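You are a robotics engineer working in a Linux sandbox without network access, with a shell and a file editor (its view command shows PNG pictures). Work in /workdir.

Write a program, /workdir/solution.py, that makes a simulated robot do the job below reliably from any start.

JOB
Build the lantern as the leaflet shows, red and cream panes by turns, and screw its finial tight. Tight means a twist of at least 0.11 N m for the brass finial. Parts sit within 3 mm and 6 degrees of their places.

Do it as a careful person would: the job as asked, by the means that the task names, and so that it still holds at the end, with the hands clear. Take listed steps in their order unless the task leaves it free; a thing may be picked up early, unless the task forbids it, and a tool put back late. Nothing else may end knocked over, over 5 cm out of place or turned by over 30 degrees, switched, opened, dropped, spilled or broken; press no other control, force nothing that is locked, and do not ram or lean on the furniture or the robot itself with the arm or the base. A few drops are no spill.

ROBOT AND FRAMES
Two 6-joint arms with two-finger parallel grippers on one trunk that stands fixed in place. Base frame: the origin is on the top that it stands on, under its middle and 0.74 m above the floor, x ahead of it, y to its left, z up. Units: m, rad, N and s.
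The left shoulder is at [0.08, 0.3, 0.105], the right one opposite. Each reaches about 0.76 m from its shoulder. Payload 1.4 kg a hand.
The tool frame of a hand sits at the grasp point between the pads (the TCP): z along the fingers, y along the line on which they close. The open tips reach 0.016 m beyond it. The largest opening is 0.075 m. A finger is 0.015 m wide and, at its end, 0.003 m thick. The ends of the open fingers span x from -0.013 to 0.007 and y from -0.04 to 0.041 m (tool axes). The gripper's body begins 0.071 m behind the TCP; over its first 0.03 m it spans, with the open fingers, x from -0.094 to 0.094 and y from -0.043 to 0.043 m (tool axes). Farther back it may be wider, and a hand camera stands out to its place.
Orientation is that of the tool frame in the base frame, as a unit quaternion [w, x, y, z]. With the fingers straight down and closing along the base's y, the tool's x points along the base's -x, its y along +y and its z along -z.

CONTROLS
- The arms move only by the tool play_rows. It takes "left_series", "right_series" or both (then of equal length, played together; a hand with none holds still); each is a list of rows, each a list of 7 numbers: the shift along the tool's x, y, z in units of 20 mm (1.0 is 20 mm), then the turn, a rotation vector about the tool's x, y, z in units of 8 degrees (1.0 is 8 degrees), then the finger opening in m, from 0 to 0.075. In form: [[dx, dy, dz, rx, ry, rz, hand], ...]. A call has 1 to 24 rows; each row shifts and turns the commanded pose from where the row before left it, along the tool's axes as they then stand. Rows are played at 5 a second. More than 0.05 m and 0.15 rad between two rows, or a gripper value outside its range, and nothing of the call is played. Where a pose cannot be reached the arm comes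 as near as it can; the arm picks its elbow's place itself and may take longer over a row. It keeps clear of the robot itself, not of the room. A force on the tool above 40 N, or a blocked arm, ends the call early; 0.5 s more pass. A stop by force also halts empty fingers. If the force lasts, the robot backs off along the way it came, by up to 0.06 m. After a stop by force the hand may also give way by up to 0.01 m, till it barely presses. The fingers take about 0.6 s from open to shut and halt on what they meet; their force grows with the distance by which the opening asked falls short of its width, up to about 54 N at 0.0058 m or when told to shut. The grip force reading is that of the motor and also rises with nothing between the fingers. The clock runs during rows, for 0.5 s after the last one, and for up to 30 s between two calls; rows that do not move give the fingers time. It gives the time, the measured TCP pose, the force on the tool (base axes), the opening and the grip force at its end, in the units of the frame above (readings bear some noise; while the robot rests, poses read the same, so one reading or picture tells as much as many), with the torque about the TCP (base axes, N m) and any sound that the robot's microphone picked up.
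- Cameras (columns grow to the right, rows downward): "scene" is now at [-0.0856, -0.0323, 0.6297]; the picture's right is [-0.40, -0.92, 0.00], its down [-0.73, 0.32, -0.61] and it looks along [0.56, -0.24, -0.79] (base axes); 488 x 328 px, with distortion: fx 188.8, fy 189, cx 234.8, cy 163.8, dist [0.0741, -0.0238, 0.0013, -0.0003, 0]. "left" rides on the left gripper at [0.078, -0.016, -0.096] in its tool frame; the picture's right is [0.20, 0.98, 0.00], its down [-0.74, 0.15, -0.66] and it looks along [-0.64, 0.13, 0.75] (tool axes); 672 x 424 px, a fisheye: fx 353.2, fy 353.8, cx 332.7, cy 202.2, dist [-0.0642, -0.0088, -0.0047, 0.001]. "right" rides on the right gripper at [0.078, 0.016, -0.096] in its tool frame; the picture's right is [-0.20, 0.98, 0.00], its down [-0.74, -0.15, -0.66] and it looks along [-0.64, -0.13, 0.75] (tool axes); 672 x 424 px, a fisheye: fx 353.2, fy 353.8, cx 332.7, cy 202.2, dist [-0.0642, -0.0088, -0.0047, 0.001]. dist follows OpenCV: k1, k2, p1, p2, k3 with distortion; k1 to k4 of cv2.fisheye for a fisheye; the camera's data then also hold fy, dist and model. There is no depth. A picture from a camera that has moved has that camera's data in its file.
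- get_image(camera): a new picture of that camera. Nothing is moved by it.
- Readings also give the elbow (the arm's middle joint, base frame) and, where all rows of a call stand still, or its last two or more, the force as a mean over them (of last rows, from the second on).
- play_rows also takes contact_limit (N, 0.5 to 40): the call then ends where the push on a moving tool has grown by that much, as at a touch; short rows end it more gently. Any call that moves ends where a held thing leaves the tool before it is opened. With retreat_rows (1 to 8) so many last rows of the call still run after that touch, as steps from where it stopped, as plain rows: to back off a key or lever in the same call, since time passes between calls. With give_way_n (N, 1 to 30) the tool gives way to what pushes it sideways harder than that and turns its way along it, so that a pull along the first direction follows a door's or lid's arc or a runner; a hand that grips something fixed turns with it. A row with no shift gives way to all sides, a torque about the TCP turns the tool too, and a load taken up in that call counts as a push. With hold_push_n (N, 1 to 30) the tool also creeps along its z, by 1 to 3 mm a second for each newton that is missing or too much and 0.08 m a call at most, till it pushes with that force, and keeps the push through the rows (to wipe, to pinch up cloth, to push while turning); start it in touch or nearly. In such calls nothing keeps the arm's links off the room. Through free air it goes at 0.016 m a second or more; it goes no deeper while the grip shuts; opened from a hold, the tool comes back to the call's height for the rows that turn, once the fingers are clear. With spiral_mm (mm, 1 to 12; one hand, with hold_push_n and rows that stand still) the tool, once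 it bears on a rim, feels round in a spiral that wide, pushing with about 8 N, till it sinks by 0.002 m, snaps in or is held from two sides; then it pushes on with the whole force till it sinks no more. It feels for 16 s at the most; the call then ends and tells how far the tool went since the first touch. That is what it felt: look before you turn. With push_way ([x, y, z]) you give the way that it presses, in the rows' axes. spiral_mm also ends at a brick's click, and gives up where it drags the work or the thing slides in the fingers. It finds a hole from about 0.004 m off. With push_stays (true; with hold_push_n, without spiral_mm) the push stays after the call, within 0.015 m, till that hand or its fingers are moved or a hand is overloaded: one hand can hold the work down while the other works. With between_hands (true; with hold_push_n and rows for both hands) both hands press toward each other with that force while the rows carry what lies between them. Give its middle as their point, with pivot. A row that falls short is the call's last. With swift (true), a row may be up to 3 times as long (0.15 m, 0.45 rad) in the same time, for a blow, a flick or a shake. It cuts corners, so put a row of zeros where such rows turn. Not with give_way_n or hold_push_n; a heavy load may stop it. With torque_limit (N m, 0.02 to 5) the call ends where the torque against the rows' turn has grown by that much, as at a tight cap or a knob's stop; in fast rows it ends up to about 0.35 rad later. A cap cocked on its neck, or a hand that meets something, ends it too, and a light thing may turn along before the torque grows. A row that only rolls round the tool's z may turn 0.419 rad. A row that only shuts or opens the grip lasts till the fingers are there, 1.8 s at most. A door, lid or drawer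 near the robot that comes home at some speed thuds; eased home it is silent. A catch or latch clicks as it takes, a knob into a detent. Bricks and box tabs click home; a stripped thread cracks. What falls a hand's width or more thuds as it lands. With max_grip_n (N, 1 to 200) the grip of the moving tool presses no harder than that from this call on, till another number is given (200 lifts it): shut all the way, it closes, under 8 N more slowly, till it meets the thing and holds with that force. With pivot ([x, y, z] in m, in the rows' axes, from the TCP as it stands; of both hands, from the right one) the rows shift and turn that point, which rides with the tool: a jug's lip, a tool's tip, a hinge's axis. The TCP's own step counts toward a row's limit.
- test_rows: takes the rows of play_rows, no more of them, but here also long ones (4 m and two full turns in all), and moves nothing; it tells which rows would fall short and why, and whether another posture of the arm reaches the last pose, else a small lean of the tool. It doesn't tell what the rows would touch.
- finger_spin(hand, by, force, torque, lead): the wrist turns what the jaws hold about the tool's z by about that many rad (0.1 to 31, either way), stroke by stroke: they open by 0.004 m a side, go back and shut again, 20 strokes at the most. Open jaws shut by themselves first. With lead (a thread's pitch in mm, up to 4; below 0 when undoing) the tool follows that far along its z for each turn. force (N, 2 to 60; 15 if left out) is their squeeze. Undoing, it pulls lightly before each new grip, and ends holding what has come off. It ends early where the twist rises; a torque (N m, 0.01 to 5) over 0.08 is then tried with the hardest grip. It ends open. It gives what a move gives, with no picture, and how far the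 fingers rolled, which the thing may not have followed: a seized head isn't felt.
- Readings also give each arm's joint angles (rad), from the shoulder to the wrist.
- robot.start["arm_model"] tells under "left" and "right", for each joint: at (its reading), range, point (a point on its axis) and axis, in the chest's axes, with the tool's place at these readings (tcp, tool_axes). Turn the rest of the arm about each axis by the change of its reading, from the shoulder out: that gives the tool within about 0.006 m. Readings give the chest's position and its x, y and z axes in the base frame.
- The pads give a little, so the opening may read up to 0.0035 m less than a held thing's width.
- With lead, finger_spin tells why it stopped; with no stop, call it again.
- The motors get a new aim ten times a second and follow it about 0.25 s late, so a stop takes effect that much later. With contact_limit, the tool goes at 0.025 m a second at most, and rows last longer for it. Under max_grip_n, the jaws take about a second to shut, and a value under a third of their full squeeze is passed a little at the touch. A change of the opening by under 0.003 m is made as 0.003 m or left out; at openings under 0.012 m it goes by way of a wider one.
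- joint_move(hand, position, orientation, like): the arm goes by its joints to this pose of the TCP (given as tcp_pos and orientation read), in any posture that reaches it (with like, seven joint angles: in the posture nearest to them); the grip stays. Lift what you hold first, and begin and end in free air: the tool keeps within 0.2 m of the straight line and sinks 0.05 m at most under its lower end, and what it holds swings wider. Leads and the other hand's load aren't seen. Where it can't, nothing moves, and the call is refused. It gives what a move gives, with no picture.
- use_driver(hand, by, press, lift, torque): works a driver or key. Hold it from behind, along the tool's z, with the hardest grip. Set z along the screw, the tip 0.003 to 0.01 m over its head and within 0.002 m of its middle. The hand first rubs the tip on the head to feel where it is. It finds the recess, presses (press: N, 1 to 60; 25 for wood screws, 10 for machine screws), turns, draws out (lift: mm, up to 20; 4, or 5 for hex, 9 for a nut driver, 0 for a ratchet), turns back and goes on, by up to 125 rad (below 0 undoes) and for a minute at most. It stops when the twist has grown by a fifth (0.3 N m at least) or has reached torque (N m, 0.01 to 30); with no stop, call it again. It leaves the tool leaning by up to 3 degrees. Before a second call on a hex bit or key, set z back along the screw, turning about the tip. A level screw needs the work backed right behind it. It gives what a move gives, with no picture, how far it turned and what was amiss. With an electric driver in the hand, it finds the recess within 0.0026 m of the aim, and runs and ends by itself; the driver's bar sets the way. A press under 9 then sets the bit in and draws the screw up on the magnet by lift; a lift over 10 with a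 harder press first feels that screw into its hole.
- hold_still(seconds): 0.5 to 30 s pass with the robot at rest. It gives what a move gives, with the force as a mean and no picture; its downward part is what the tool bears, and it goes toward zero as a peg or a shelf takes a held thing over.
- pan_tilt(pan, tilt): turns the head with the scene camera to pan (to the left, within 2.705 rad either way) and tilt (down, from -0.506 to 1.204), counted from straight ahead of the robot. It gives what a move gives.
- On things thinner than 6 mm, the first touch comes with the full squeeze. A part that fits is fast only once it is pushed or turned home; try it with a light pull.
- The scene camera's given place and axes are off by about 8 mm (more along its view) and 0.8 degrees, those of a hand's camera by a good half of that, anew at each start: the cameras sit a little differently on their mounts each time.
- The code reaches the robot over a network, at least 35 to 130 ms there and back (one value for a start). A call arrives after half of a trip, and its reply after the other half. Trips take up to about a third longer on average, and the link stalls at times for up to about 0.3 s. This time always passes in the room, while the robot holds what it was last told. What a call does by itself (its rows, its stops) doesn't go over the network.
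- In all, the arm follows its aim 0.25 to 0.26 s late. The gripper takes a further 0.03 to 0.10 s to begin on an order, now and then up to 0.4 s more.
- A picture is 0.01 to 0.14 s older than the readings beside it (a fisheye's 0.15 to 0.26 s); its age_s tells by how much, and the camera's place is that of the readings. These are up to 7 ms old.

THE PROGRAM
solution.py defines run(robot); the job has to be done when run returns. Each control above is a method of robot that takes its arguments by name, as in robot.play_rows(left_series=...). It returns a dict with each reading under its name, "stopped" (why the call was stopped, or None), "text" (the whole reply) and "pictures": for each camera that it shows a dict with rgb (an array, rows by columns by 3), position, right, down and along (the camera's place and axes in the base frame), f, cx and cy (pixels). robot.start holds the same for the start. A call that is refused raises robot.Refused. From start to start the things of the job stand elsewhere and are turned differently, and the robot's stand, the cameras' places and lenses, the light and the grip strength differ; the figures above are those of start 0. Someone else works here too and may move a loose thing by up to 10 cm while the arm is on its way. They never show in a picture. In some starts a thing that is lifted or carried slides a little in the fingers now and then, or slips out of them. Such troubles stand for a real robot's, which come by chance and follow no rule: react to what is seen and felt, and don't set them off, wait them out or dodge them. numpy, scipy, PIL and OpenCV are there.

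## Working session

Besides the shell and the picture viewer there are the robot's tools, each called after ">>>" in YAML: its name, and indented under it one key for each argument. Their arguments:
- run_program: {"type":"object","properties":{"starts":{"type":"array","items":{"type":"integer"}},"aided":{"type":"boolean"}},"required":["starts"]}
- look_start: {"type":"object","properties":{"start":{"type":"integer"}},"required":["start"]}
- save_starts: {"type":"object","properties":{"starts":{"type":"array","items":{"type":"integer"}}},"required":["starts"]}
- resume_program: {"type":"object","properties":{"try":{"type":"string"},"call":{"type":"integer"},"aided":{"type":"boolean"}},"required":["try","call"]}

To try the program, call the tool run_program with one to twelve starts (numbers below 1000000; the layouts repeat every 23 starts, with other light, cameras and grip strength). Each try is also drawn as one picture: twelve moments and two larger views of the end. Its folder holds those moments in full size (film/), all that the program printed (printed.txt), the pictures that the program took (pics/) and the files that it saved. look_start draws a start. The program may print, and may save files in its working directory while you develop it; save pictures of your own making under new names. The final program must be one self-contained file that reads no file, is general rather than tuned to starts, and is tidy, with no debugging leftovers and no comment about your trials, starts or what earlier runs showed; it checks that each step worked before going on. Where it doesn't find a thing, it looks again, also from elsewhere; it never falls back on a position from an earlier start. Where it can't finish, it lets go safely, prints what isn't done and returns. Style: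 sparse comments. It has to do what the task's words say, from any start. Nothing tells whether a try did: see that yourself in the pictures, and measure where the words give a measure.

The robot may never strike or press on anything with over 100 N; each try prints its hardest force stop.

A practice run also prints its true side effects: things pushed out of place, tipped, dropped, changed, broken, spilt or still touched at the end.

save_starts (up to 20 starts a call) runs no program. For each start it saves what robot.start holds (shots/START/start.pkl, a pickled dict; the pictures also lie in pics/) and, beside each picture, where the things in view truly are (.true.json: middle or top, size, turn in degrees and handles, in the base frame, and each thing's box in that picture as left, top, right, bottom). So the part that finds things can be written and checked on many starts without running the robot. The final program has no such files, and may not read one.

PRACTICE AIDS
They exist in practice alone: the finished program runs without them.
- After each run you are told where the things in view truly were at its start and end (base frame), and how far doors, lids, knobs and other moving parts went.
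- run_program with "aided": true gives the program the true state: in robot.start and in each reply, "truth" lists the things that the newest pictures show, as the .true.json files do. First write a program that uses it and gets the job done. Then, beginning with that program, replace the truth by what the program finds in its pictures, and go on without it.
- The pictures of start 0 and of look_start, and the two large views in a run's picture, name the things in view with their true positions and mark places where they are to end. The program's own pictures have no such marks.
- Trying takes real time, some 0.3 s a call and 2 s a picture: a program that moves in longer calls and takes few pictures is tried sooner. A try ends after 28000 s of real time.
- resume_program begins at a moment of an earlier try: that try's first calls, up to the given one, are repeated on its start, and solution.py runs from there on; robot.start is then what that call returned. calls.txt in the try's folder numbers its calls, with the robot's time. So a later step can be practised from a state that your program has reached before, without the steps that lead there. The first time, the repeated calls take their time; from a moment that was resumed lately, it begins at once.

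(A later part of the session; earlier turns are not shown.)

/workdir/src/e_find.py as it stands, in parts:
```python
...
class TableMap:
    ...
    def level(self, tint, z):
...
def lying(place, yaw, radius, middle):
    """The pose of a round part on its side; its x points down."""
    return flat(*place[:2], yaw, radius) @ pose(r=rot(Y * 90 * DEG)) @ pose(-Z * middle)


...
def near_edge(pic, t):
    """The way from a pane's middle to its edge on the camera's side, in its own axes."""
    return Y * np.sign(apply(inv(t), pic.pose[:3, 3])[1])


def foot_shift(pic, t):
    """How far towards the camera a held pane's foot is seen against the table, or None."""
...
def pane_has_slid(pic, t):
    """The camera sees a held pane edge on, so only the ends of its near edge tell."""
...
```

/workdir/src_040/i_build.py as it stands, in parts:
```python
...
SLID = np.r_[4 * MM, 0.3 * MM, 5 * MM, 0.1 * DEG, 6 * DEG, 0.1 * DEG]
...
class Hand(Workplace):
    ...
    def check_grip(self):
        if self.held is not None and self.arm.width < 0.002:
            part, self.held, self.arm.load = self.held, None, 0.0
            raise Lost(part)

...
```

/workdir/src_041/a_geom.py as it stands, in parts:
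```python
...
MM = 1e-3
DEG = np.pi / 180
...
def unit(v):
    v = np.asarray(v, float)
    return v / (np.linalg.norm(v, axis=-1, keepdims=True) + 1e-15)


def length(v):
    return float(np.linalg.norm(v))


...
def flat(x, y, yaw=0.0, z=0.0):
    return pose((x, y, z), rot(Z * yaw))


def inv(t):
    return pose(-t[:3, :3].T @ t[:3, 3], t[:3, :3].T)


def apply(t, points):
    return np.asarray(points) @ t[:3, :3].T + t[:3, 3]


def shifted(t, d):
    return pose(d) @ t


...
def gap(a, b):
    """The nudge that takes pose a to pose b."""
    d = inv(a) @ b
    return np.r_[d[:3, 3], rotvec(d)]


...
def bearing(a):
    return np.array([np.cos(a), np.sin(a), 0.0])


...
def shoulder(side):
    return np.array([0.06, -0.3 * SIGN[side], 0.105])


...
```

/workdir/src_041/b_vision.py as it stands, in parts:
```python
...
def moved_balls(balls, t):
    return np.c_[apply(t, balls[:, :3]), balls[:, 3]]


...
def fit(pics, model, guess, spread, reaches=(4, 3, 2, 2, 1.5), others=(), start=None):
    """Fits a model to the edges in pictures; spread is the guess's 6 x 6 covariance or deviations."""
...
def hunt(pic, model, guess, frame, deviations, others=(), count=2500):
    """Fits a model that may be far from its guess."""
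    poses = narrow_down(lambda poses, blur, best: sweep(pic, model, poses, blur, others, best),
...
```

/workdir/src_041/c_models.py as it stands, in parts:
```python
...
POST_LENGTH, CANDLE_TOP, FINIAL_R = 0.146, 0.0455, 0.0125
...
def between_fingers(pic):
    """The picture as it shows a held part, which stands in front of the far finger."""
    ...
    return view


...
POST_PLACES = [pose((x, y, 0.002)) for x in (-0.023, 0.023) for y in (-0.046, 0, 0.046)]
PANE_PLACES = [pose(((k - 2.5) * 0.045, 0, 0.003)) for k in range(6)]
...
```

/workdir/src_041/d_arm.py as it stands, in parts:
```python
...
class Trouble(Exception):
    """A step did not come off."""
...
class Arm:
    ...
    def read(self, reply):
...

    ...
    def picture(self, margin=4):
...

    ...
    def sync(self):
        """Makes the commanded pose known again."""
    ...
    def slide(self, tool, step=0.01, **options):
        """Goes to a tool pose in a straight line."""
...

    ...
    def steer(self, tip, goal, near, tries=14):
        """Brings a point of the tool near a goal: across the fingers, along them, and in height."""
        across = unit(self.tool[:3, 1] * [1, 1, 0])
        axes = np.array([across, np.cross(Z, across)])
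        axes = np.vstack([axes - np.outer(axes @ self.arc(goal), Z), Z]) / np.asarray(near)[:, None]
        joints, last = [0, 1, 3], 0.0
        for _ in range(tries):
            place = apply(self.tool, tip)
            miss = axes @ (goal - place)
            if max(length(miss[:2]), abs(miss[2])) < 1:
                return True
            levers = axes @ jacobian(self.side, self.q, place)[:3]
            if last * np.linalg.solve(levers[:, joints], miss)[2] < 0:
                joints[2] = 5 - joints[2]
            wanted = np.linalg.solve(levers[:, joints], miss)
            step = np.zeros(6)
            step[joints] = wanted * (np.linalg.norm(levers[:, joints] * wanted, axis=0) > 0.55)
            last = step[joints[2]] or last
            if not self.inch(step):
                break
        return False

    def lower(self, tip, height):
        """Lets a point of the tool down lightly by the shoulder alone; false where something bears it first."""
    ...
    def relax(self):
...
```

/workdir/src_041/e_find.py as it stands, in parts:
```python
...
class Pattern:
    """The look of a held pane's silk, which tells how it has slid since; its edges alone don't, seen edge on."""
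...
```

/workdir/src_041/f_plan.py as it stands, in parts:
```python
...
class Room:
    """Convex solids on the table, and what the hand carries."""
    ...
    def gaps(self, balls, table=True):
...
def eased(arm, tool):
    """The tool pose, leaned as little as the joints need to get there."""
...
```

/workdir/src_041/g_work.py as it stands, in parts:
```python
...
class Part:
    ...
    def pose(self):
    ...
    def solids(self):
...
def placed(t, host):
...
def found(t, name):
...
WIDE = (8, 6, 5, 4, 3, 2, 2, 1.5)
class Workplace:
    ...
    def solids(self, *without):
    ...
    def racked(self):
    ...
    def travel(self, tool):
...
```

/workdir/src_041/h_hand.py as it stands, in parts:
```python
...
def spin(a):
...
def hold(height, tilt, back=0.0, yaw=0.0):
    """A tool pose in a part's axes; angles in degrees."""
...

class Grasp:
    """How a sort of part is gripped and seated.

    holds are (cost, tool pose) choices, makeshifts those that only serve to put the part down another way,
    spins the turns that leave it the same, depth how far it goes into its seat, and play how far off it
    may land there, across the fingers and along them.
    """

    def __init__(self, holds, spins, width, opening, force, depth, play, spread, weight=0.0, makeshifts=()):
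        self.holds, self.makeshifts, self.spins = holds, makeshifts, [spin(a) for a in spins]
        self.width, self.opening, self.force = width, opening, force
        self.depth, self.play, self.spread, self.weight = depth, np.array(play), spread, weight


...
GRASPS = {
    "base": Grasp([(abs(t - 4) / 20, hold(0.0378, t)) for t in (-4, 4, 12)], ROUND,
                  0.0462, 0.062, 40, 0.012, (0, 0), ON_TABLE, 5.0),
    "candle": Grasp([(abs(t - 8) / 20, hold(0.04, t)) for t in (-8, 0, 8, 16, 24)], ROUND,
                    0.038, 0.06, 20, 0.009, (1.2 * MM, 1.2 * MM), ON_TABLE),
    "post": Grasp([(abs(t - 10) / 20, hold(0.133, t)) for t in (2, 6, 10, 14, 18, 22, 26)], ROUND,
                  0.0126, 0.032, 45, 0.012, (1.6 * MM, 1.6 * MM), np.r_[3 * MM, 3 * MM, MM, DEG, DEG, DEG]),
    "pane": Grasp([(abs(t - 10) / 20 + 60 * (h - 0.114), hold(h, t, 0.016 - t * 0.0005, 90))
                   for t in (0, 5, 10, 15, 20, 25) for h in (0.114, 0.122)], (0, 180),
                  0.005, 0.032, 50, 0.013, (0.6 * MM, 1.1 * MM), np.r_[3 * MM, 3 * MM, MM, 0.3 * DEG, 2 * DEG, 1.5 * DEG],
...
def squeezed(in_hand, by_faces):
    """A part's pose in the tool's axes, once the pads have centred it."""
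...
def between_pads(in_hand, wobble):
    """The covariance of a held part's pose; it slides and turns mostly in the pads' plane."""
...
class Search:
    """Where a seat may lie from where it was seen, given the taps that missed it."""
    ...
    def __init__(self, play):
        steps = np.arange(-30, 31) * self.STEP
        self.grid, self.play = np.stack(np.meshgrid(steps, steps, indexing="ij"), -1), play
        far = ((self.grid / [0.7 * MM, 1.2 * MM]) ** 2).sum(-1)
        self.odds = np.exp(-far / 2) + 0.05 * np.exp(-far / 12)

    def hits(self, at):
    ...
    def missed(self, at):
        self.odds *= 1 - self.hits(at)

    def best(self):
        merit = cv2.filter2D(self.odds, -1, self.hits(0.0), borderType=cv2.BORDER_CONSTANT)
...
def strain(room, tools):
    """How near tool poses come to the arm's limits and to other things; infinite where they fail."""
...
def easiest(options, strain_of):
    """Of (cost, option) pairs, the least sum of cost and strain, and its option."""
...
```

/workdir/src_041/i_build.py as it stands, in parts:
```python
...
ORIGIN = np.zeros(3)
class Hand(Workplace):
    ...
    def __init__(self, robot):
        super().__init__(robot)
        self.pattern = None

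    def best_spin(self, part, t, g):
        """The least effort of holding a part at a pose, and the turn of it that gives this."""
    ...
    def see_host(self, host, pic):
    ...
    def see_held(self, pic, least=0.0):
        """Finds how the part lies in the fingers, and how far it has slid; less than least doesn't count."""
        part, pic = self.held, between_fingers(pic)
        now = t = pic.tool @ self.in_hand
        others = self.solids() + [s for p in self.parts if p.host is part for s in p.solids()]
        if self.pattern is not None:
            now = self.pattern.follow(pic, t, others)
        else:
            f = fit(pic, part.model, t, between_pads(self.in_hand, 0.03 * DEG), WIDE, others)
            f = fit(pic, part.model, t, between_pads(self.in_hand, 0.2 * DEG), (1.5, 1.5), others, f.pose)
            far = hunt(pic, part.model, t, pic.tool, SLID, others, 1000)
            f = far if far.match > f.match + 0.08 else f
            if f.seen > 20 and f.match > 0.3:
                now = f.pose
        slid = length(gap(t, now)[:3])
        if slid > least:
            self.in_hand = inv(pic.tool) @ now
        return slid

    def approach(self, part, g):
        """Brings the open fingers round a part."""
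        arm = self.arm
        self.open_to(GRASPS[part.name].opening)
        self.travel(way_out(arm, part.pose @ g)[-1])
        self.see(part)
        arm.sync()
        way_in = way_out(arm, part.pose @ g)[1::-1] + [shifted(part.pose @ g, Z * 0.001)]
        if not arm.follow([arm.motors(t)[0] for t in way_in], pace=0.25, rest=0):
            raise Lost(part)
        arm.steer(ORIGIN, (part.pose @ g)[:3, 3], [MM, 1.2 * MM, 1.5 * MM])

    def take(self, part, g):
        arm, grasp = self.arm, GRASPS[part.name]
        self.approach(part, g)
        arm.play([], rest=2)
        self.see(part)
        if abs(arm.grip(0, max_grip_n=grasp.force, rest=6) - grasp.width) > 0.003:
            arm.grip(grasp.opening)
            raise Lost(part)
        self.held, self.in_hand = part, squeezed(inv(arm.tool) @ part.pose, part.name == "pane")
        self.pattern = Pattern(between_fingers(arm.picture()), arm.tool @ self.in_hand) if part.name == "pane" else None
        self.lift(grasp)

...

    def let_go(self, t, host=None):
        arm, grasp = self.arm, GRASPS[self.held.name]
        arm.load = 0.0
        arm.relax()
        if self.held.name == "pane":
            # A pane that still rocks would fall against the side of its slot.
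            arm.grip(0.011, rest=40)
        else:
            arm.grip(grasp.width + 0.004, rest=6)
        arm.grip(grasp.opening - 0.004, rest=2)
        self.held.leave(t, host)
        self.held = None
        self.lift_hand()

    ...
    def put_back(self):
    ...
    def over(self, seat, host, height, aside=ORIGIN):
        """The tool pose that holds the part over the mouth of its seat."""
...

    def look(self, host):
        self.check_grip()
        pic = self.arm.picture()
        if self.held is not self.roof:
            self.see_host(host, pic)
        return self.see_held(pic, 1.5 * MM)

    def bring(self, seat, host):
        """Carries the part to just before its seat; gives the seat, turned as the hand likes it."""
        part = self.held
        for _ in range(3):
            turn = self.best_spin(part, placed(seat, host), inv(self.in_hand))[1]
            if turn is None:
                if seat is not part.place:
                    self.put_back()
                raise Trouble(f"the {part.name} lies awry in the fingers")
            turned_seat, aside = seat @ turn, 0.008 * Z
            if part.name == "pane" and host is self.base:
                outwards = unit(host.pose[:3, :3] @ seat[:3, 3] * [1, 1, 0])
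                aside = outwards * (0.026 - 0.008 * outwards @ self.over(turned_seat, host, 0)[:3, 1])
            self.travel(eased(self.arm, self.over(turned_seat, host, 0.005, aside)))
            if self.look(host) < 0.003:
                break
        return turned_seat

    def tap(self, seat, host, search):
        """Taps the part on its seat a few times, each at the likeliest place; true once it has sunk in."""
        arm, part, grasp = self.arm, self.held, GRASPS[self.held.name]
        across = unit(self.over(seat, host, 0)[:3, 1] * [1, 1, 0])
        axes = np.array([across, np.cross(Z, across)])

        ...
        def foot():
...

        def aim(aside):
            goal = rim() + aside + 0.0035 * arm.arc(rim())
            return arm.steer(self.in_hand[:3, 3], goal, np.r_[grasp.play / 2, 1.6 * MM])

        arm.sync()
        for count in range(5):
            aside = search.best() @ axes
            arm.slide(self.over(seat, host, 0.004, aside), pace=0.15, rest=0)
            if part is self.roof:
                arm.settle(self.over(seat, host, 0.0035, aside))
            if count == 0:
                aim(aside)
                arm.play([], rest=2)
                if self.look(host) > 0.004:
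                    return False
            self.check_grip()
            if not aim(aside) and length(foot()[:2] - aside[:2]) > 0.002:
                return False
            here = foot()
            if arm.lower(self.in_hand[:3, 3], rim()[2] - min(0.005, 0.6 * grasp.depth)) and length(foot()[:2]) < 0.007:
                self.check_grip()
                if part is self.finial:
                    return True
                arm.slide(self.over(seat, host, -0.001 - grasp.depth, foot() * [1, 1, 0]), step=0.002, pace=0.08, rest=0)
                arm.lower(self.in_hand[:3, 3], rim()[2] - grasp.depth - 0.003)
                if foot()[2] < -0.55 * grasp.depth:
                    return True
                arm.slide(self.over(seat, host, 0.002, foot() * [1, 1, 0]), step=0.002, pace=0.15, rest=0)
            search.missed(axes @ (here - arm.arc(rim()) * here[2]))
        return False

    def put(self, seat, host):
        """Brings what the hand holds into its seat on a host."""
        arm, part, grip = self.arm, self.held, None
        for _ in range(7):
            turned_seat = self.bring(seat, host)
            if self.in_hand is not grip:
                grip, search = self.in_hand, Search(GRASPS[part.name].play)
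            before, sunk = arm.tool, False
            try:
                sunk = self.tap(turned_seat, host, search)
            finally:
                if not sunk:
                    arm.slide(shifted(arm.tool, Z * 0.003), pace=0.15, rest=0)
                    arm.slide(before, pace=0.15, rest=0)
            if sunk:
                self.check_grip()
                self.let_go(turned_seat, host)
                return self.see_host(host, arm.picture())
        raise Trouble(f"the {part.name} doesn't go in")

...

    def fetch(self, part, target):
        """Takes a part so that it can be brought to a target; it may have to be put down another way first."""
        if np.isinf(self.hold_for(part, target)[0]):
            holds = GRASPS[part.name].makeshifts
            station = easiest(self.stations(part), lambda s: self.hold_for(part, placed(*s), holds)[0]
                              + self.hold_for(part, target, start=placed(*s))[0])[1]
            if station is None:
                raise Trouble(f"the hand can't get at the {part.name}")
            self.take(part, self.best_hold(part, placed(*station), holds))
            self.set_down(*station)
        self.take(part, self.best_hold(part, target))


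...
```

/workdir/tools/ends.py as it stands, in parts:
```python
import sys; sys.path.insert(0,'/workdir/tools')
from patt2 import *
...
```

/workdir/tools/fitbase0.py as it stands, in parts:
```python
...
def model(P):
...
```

```bash
cd /workdir && cat > tools/ed.py <<'E'
def sub(fn,a,b,n=1):
    fn='/workdir/'+(fn if '/' in fn else [f for f in ['src/'+x for x in __import__('os').listdir('/workdir/src')] if f.startswith('src/'+fn)][0])
    s=open(fn).read(); assert s.count(a)>=1,(fn,a); assert n==0 or s.count(a)==1,('many',fn,a); open(fn,'w').write(s.replace(a,b))
def between(fn,a,b,new):
    fn='/workdir/'+(fn if '/' in fn else [f for f in ['src/'+x for x in __import__('os').listdir('/workdir/src')] if f.startswith('src/'+fn)][0])
    s=open(fn).read(); i=s.index(a); j=s.index(b,i) if b else len(s); open(fn,'w').write(s[:i]+new+s[j:])
E
python3 - <<'E'
import sys; sys.path.insert(0,'/workdir/tools')
from ed import *
sub('d_','''        joints, last = [0, 1, 3], 0.0
        for _ in range(tries):
            place = apply(self.tool, tip)
''','''        joints, last, before = [0, 1, 3], 0.0, self.tool
        for _ in range(tries):
            if length(gap(before, self.tool)[3:]) > 2.8 * DEG:
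                raise Trouble("something is in the hand's way")
            place = apply(self.tool, tip)
''')
sub('h_','''    "pane": Grasp([(abs(t - 10) / 20 + 60 * (h - 0.114), hold(h, t, 0.016 - t * 0.0005, 90))
                   for t in (0, 5, 10, 15, 20, 25) for h in (0.114, 0.122)], (0, 180),''','''    "pane": Grasp([(abs(t - 10) / 20 + 1.2 * (t > 15) + 60 * (h - 0.114), pane_hold(h, t))
                   for t in (0, 5, 10, 15, 20, 25) for h in (0.114, 0.122)], (0, 180),''')
sub('h_','''class Grasp:''','''def pane_hold(height, tilt):
    """Beyond a tilt of 15 degrees the camera no longer sees the pane's foot."""
    return hold(height, tilt, 0.016 - tilt * 0.0005, 90)


class Grasp:''')
sub('i_','''        self.pattern = None

''','''        self.planned_hold, self.unsure = None, False

''')
between('i_','''        others = self.solids() + [s for p in self.parts if p.host is part''','''    def approach''','''        others = self.solids() + [s for p in self.parts if p.host is part for s in p.solids()]
        f = fit(pic, part.model, t, between_pads(self.in_hand, 0.03 * DEG), WIDE, others)
        f = fit(pic, part.model, t, between_pads(self.in_hand, 0.2 * DEG), (1.5, 1.5), others, f.pose)
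        far = hunt(pic, part.model, t, pic.tool, SLID, others, 1000)
        f = far if far.match > f.match + 0.08 else f
        slid = length(gap(t, f.pose)[:3]) if f.seen > 20 and f.match > 0.3 else 0.0
        if slid > least:
            self.in_hand = inv(pic.tool) @ f.pose
        return slid

''')
sub('i_','now = t = pic.tool @ self.in_hand','t = pic.tool @ self.in_hand')
between('i_','''        self.pattern = Pattern(''','''    def let_go''','''        self.planned_hold, self.unsure = g, False
        self.lift(grasp)

    def lift(self, grasp):
        self.arm.load = grasp.weight
        self.arm.slide(shifted(self.arm.tool, Z * (grasp.depth + 0.006)), step=0.004, pace=0.15)
        self.check_grip()
        if self.held.name != "pane":
            self.see_held(self.arm.picture())

    def free_spots(self, part, poses_at):
        """(cost, pose) choices of free places on the table; poses_at gives the part's poses at a place and bearing."""
        room, options = Room(self.arm, self.solids(part)), []
        for radius, around in itertools.product(np.arange(0.2, 0.38, 0.03), np.arange(-80, 75, 8) * DEG):
            p = shoulder("right") * [1, 1, 0] + radius * bearing(around)
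            if p[1] > self.rack.pose[1, 3] - 0.12:
                options += [(8 * length((p - self.arm.tool[:3, 3])[:2]), t) for t in poses_at(p, around)
                            if room.gaps(moved_balls(part.model.balls, t), table=False).min() > 0.03]
        return options

    def square(self):
        """Stands a pane that has slid on the table between loose fingers, and grips it anew."""
        arm, g, room = self.arm, self.planned_hold, self.room()
        spots = self.free_spots(self.held, lambda p, around: [flat(*p[:2], around + a * DEG) for a in range(0, 360, 30)])
        empty = Room(arm, self.solids(), None, 0.011)
        t = easiest(spots, lambda t: strain(empty, [t @ g, shifted(t @ g, Z * 0.03)]))[1]
        self.travel(shifted(found(t, "free place") @ g, Z * 0.03))
        arm.sync()
        arm.slide(shifted(t @ g, Z * 0.018), step=0.004, pace=0.15, rest=0)
        arm.lower(ORIGIN, g[2, 3] - 0.004)
        self.check_grip()
        arm.relax()
        t, seen = level(arm.tool @ self.in_hand), False
        for _ in range(5):
            tool = t @ (g if seen else spin(0 if g[1, 2] > 0 else 180) @ pane_hold(g[2, 3], 8))
            arm.grip(0.011, rest=6)
            arm.slide(tool, step=0.003, pace=0.15, rest=0)
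            arm.steer(ORIGIN, tool[:3, 3], [MM, 1.2 * MM, 1.5 * MM])
            arm.grip(0, max_grip_n=GRASPS["pane"].force, rest=8)
            self.in_hand = squeezed(inv(arm.tool) @ t, True)
            self.check_grip()
            pic, t = between_fingers(arm.picture()), arm.tool @ self.in_hand
            shift = foot_shift(pic, t)
            if seen and (shift is None or abs(shift) < 0.0015):
                break
            seen = shift is not None
            t = level(t @ pose(near_edge(pic, t) * (shift if seen else 0.012)))
            self.in_hand = squeezed(inv(arm.tool) @ t, True)
        self.unsure = False
        self.lift(GRASPS["pane"])

''')
between('i_','''    def look(self, host):''','''    def tap''','''    def look(self, host):
        """Looks at the host and at the held part; gives how far that has slid, where one picture tells."""
        self.check_grip()
        pic = self.arm.picture()
        if self.held is not self.roof:
            self.see_host(host, pic)
        return pic, 0.0 if self.held.name == "pane" else self.see_held(pic, 1.5 * MM)

    def bring(self, seat, host):
        """Carries the part to just before its seat; gives the seat, turned as the hand likes it."""
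        part = self.held
        for _ in range(3):
            if part.name == "pane" and self.unsure:
                self.square()
            turn = self.best_spin(part, placed(seat, host), inv(self.in_hand))[1]
            if turn is None:
                if seat is not part.place:
                    self.put_back()
                raise Trouble(f"the {part.name} lies awry in the fingers")
            turned_seat, aside = seat @ turn, 0.008 * Z
            if host is self.base and (part.name == "pane" or part.name == "post" and len(self.racked()) < 6):
                aside = 0.032 * unit(host.pose[:3, :3] @ seat[:3, 3] * [1, 1, 0]) + 0.002 * Z
            self.travel(eased(self.arm, self.over(turned_seat, host, 0.005, aside)))
            pic, slid = self.look(host)
            self.unsure = part.name == "pane" and host is self.base and pane_has_slid(between_fingers(pic), pic.tool @ self.in_hand)
            if slid < 0.003 and not self.unsure:
                break
        return turned_seat

''')
sub('i_','''            arm.slide(self.over(seat, host, 0.004, aside), pace=0.15, rest=0)
''','''            arm.slide(self.over(seat, host, 0.004 if count else 0.006, aside), pace=0.15, rest=0)
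''')
sub('i_','if self.look(host) > 0.004:','if self.look(host)[1] > 0.004:')
sub('i_','''            search.missed(axes''','''            elif foot()[2] > 0.0025 and part.name == "pane":
                return False
            search.missed(axes''')
between('i_','''        arm, part, grip = self.arm, self.held, None''','''    def fetch''','''        arm, part, grip, self.unsure = self.arm, self.held, None, self.unsure
        for _ in range(7):
            turned_seat = self.bring(seat, host)
            again = self.in_hand is grip
            if not again:
                grip, search = self.in_hand, Search(GRASPS[part.name].play)
            before, sunk, self.unsure = arm.tool, False, True
            try:
                sunk = self.tap(turned_seat, host, search)
                self.unsure = again or search.taps < 5
            finally:
                if not sunk:
                    arm.slide(shifted(arm.tool, Z * 0.003), pace=0.15, rest=0)
                    arm.slide(before, pace=0.15, rest=0)
            if sunk:
                self.check_grip()
                self.let_go(turned_seat, host)
                return self.see_host(host, arm.picture())
        raise Trouble(f"the {part.name} doesn't go in")

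    def stations(self, part):
        """(cost, (pose, host)) choices of free places where a part may be put down to be taken anew."""
        if part.name in ("post", "pane"):
            berths = ([(t, self.rack) for t in PANE_PLACES] if part.name == "pane"
                      else [(self.post_rack.pose @ t, None) for t in POST_PLACES])
            return [(0, berth) for berth in berths
                    if all(length(gap(placed(*berth), p.pose)[:3]) > 0.012 for p in self.posts + self.panes)]

        def poses_at(p, around):
            return [lying(p, around + a * DEG, FINIAL_R, 0.014) for a in (-80, 80)] if part is self.finial else [flat(*p[:2])]

        return [(cost, (t, None)) for cost, t in self.free_spots(part, poses_at)]

''')
sub('i_','arm, part, grip, self.unsure = self.arm, self.held, None, self.unsure','arm, part, grip = self.arm, self.held, None')
sub('i_','arm, g, room = self.arm, self.planned_hold, self.room()','arm, g = self.arm, self.planned_hold')
sub('h_','''        self.odds = np.exp(-far / 2) + 0.05 * np.exp(-far / 12)
''','''        self.odds, self.taps = np.exp(-far / 2) + 0.05 * np.exp(-far / 12), 0
''')
sub('h_','''        self.odds *= 1 - self.hits(at)
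''','''        self.odds *= 1 - self.hits(at)
        self.taps += 1
''')
E
grep -n "planned_hold\|def best_hold" -A0 src/i_build.py
```

```text
13:        self.planned_hold, self.unsure = None, False
--
29:    def best_hold(self, part, target, holds=None):
--
103:        self.planned_hold, self.unsure = g, False
--
125:        arm, g = self.arm, self.planned_hold
```

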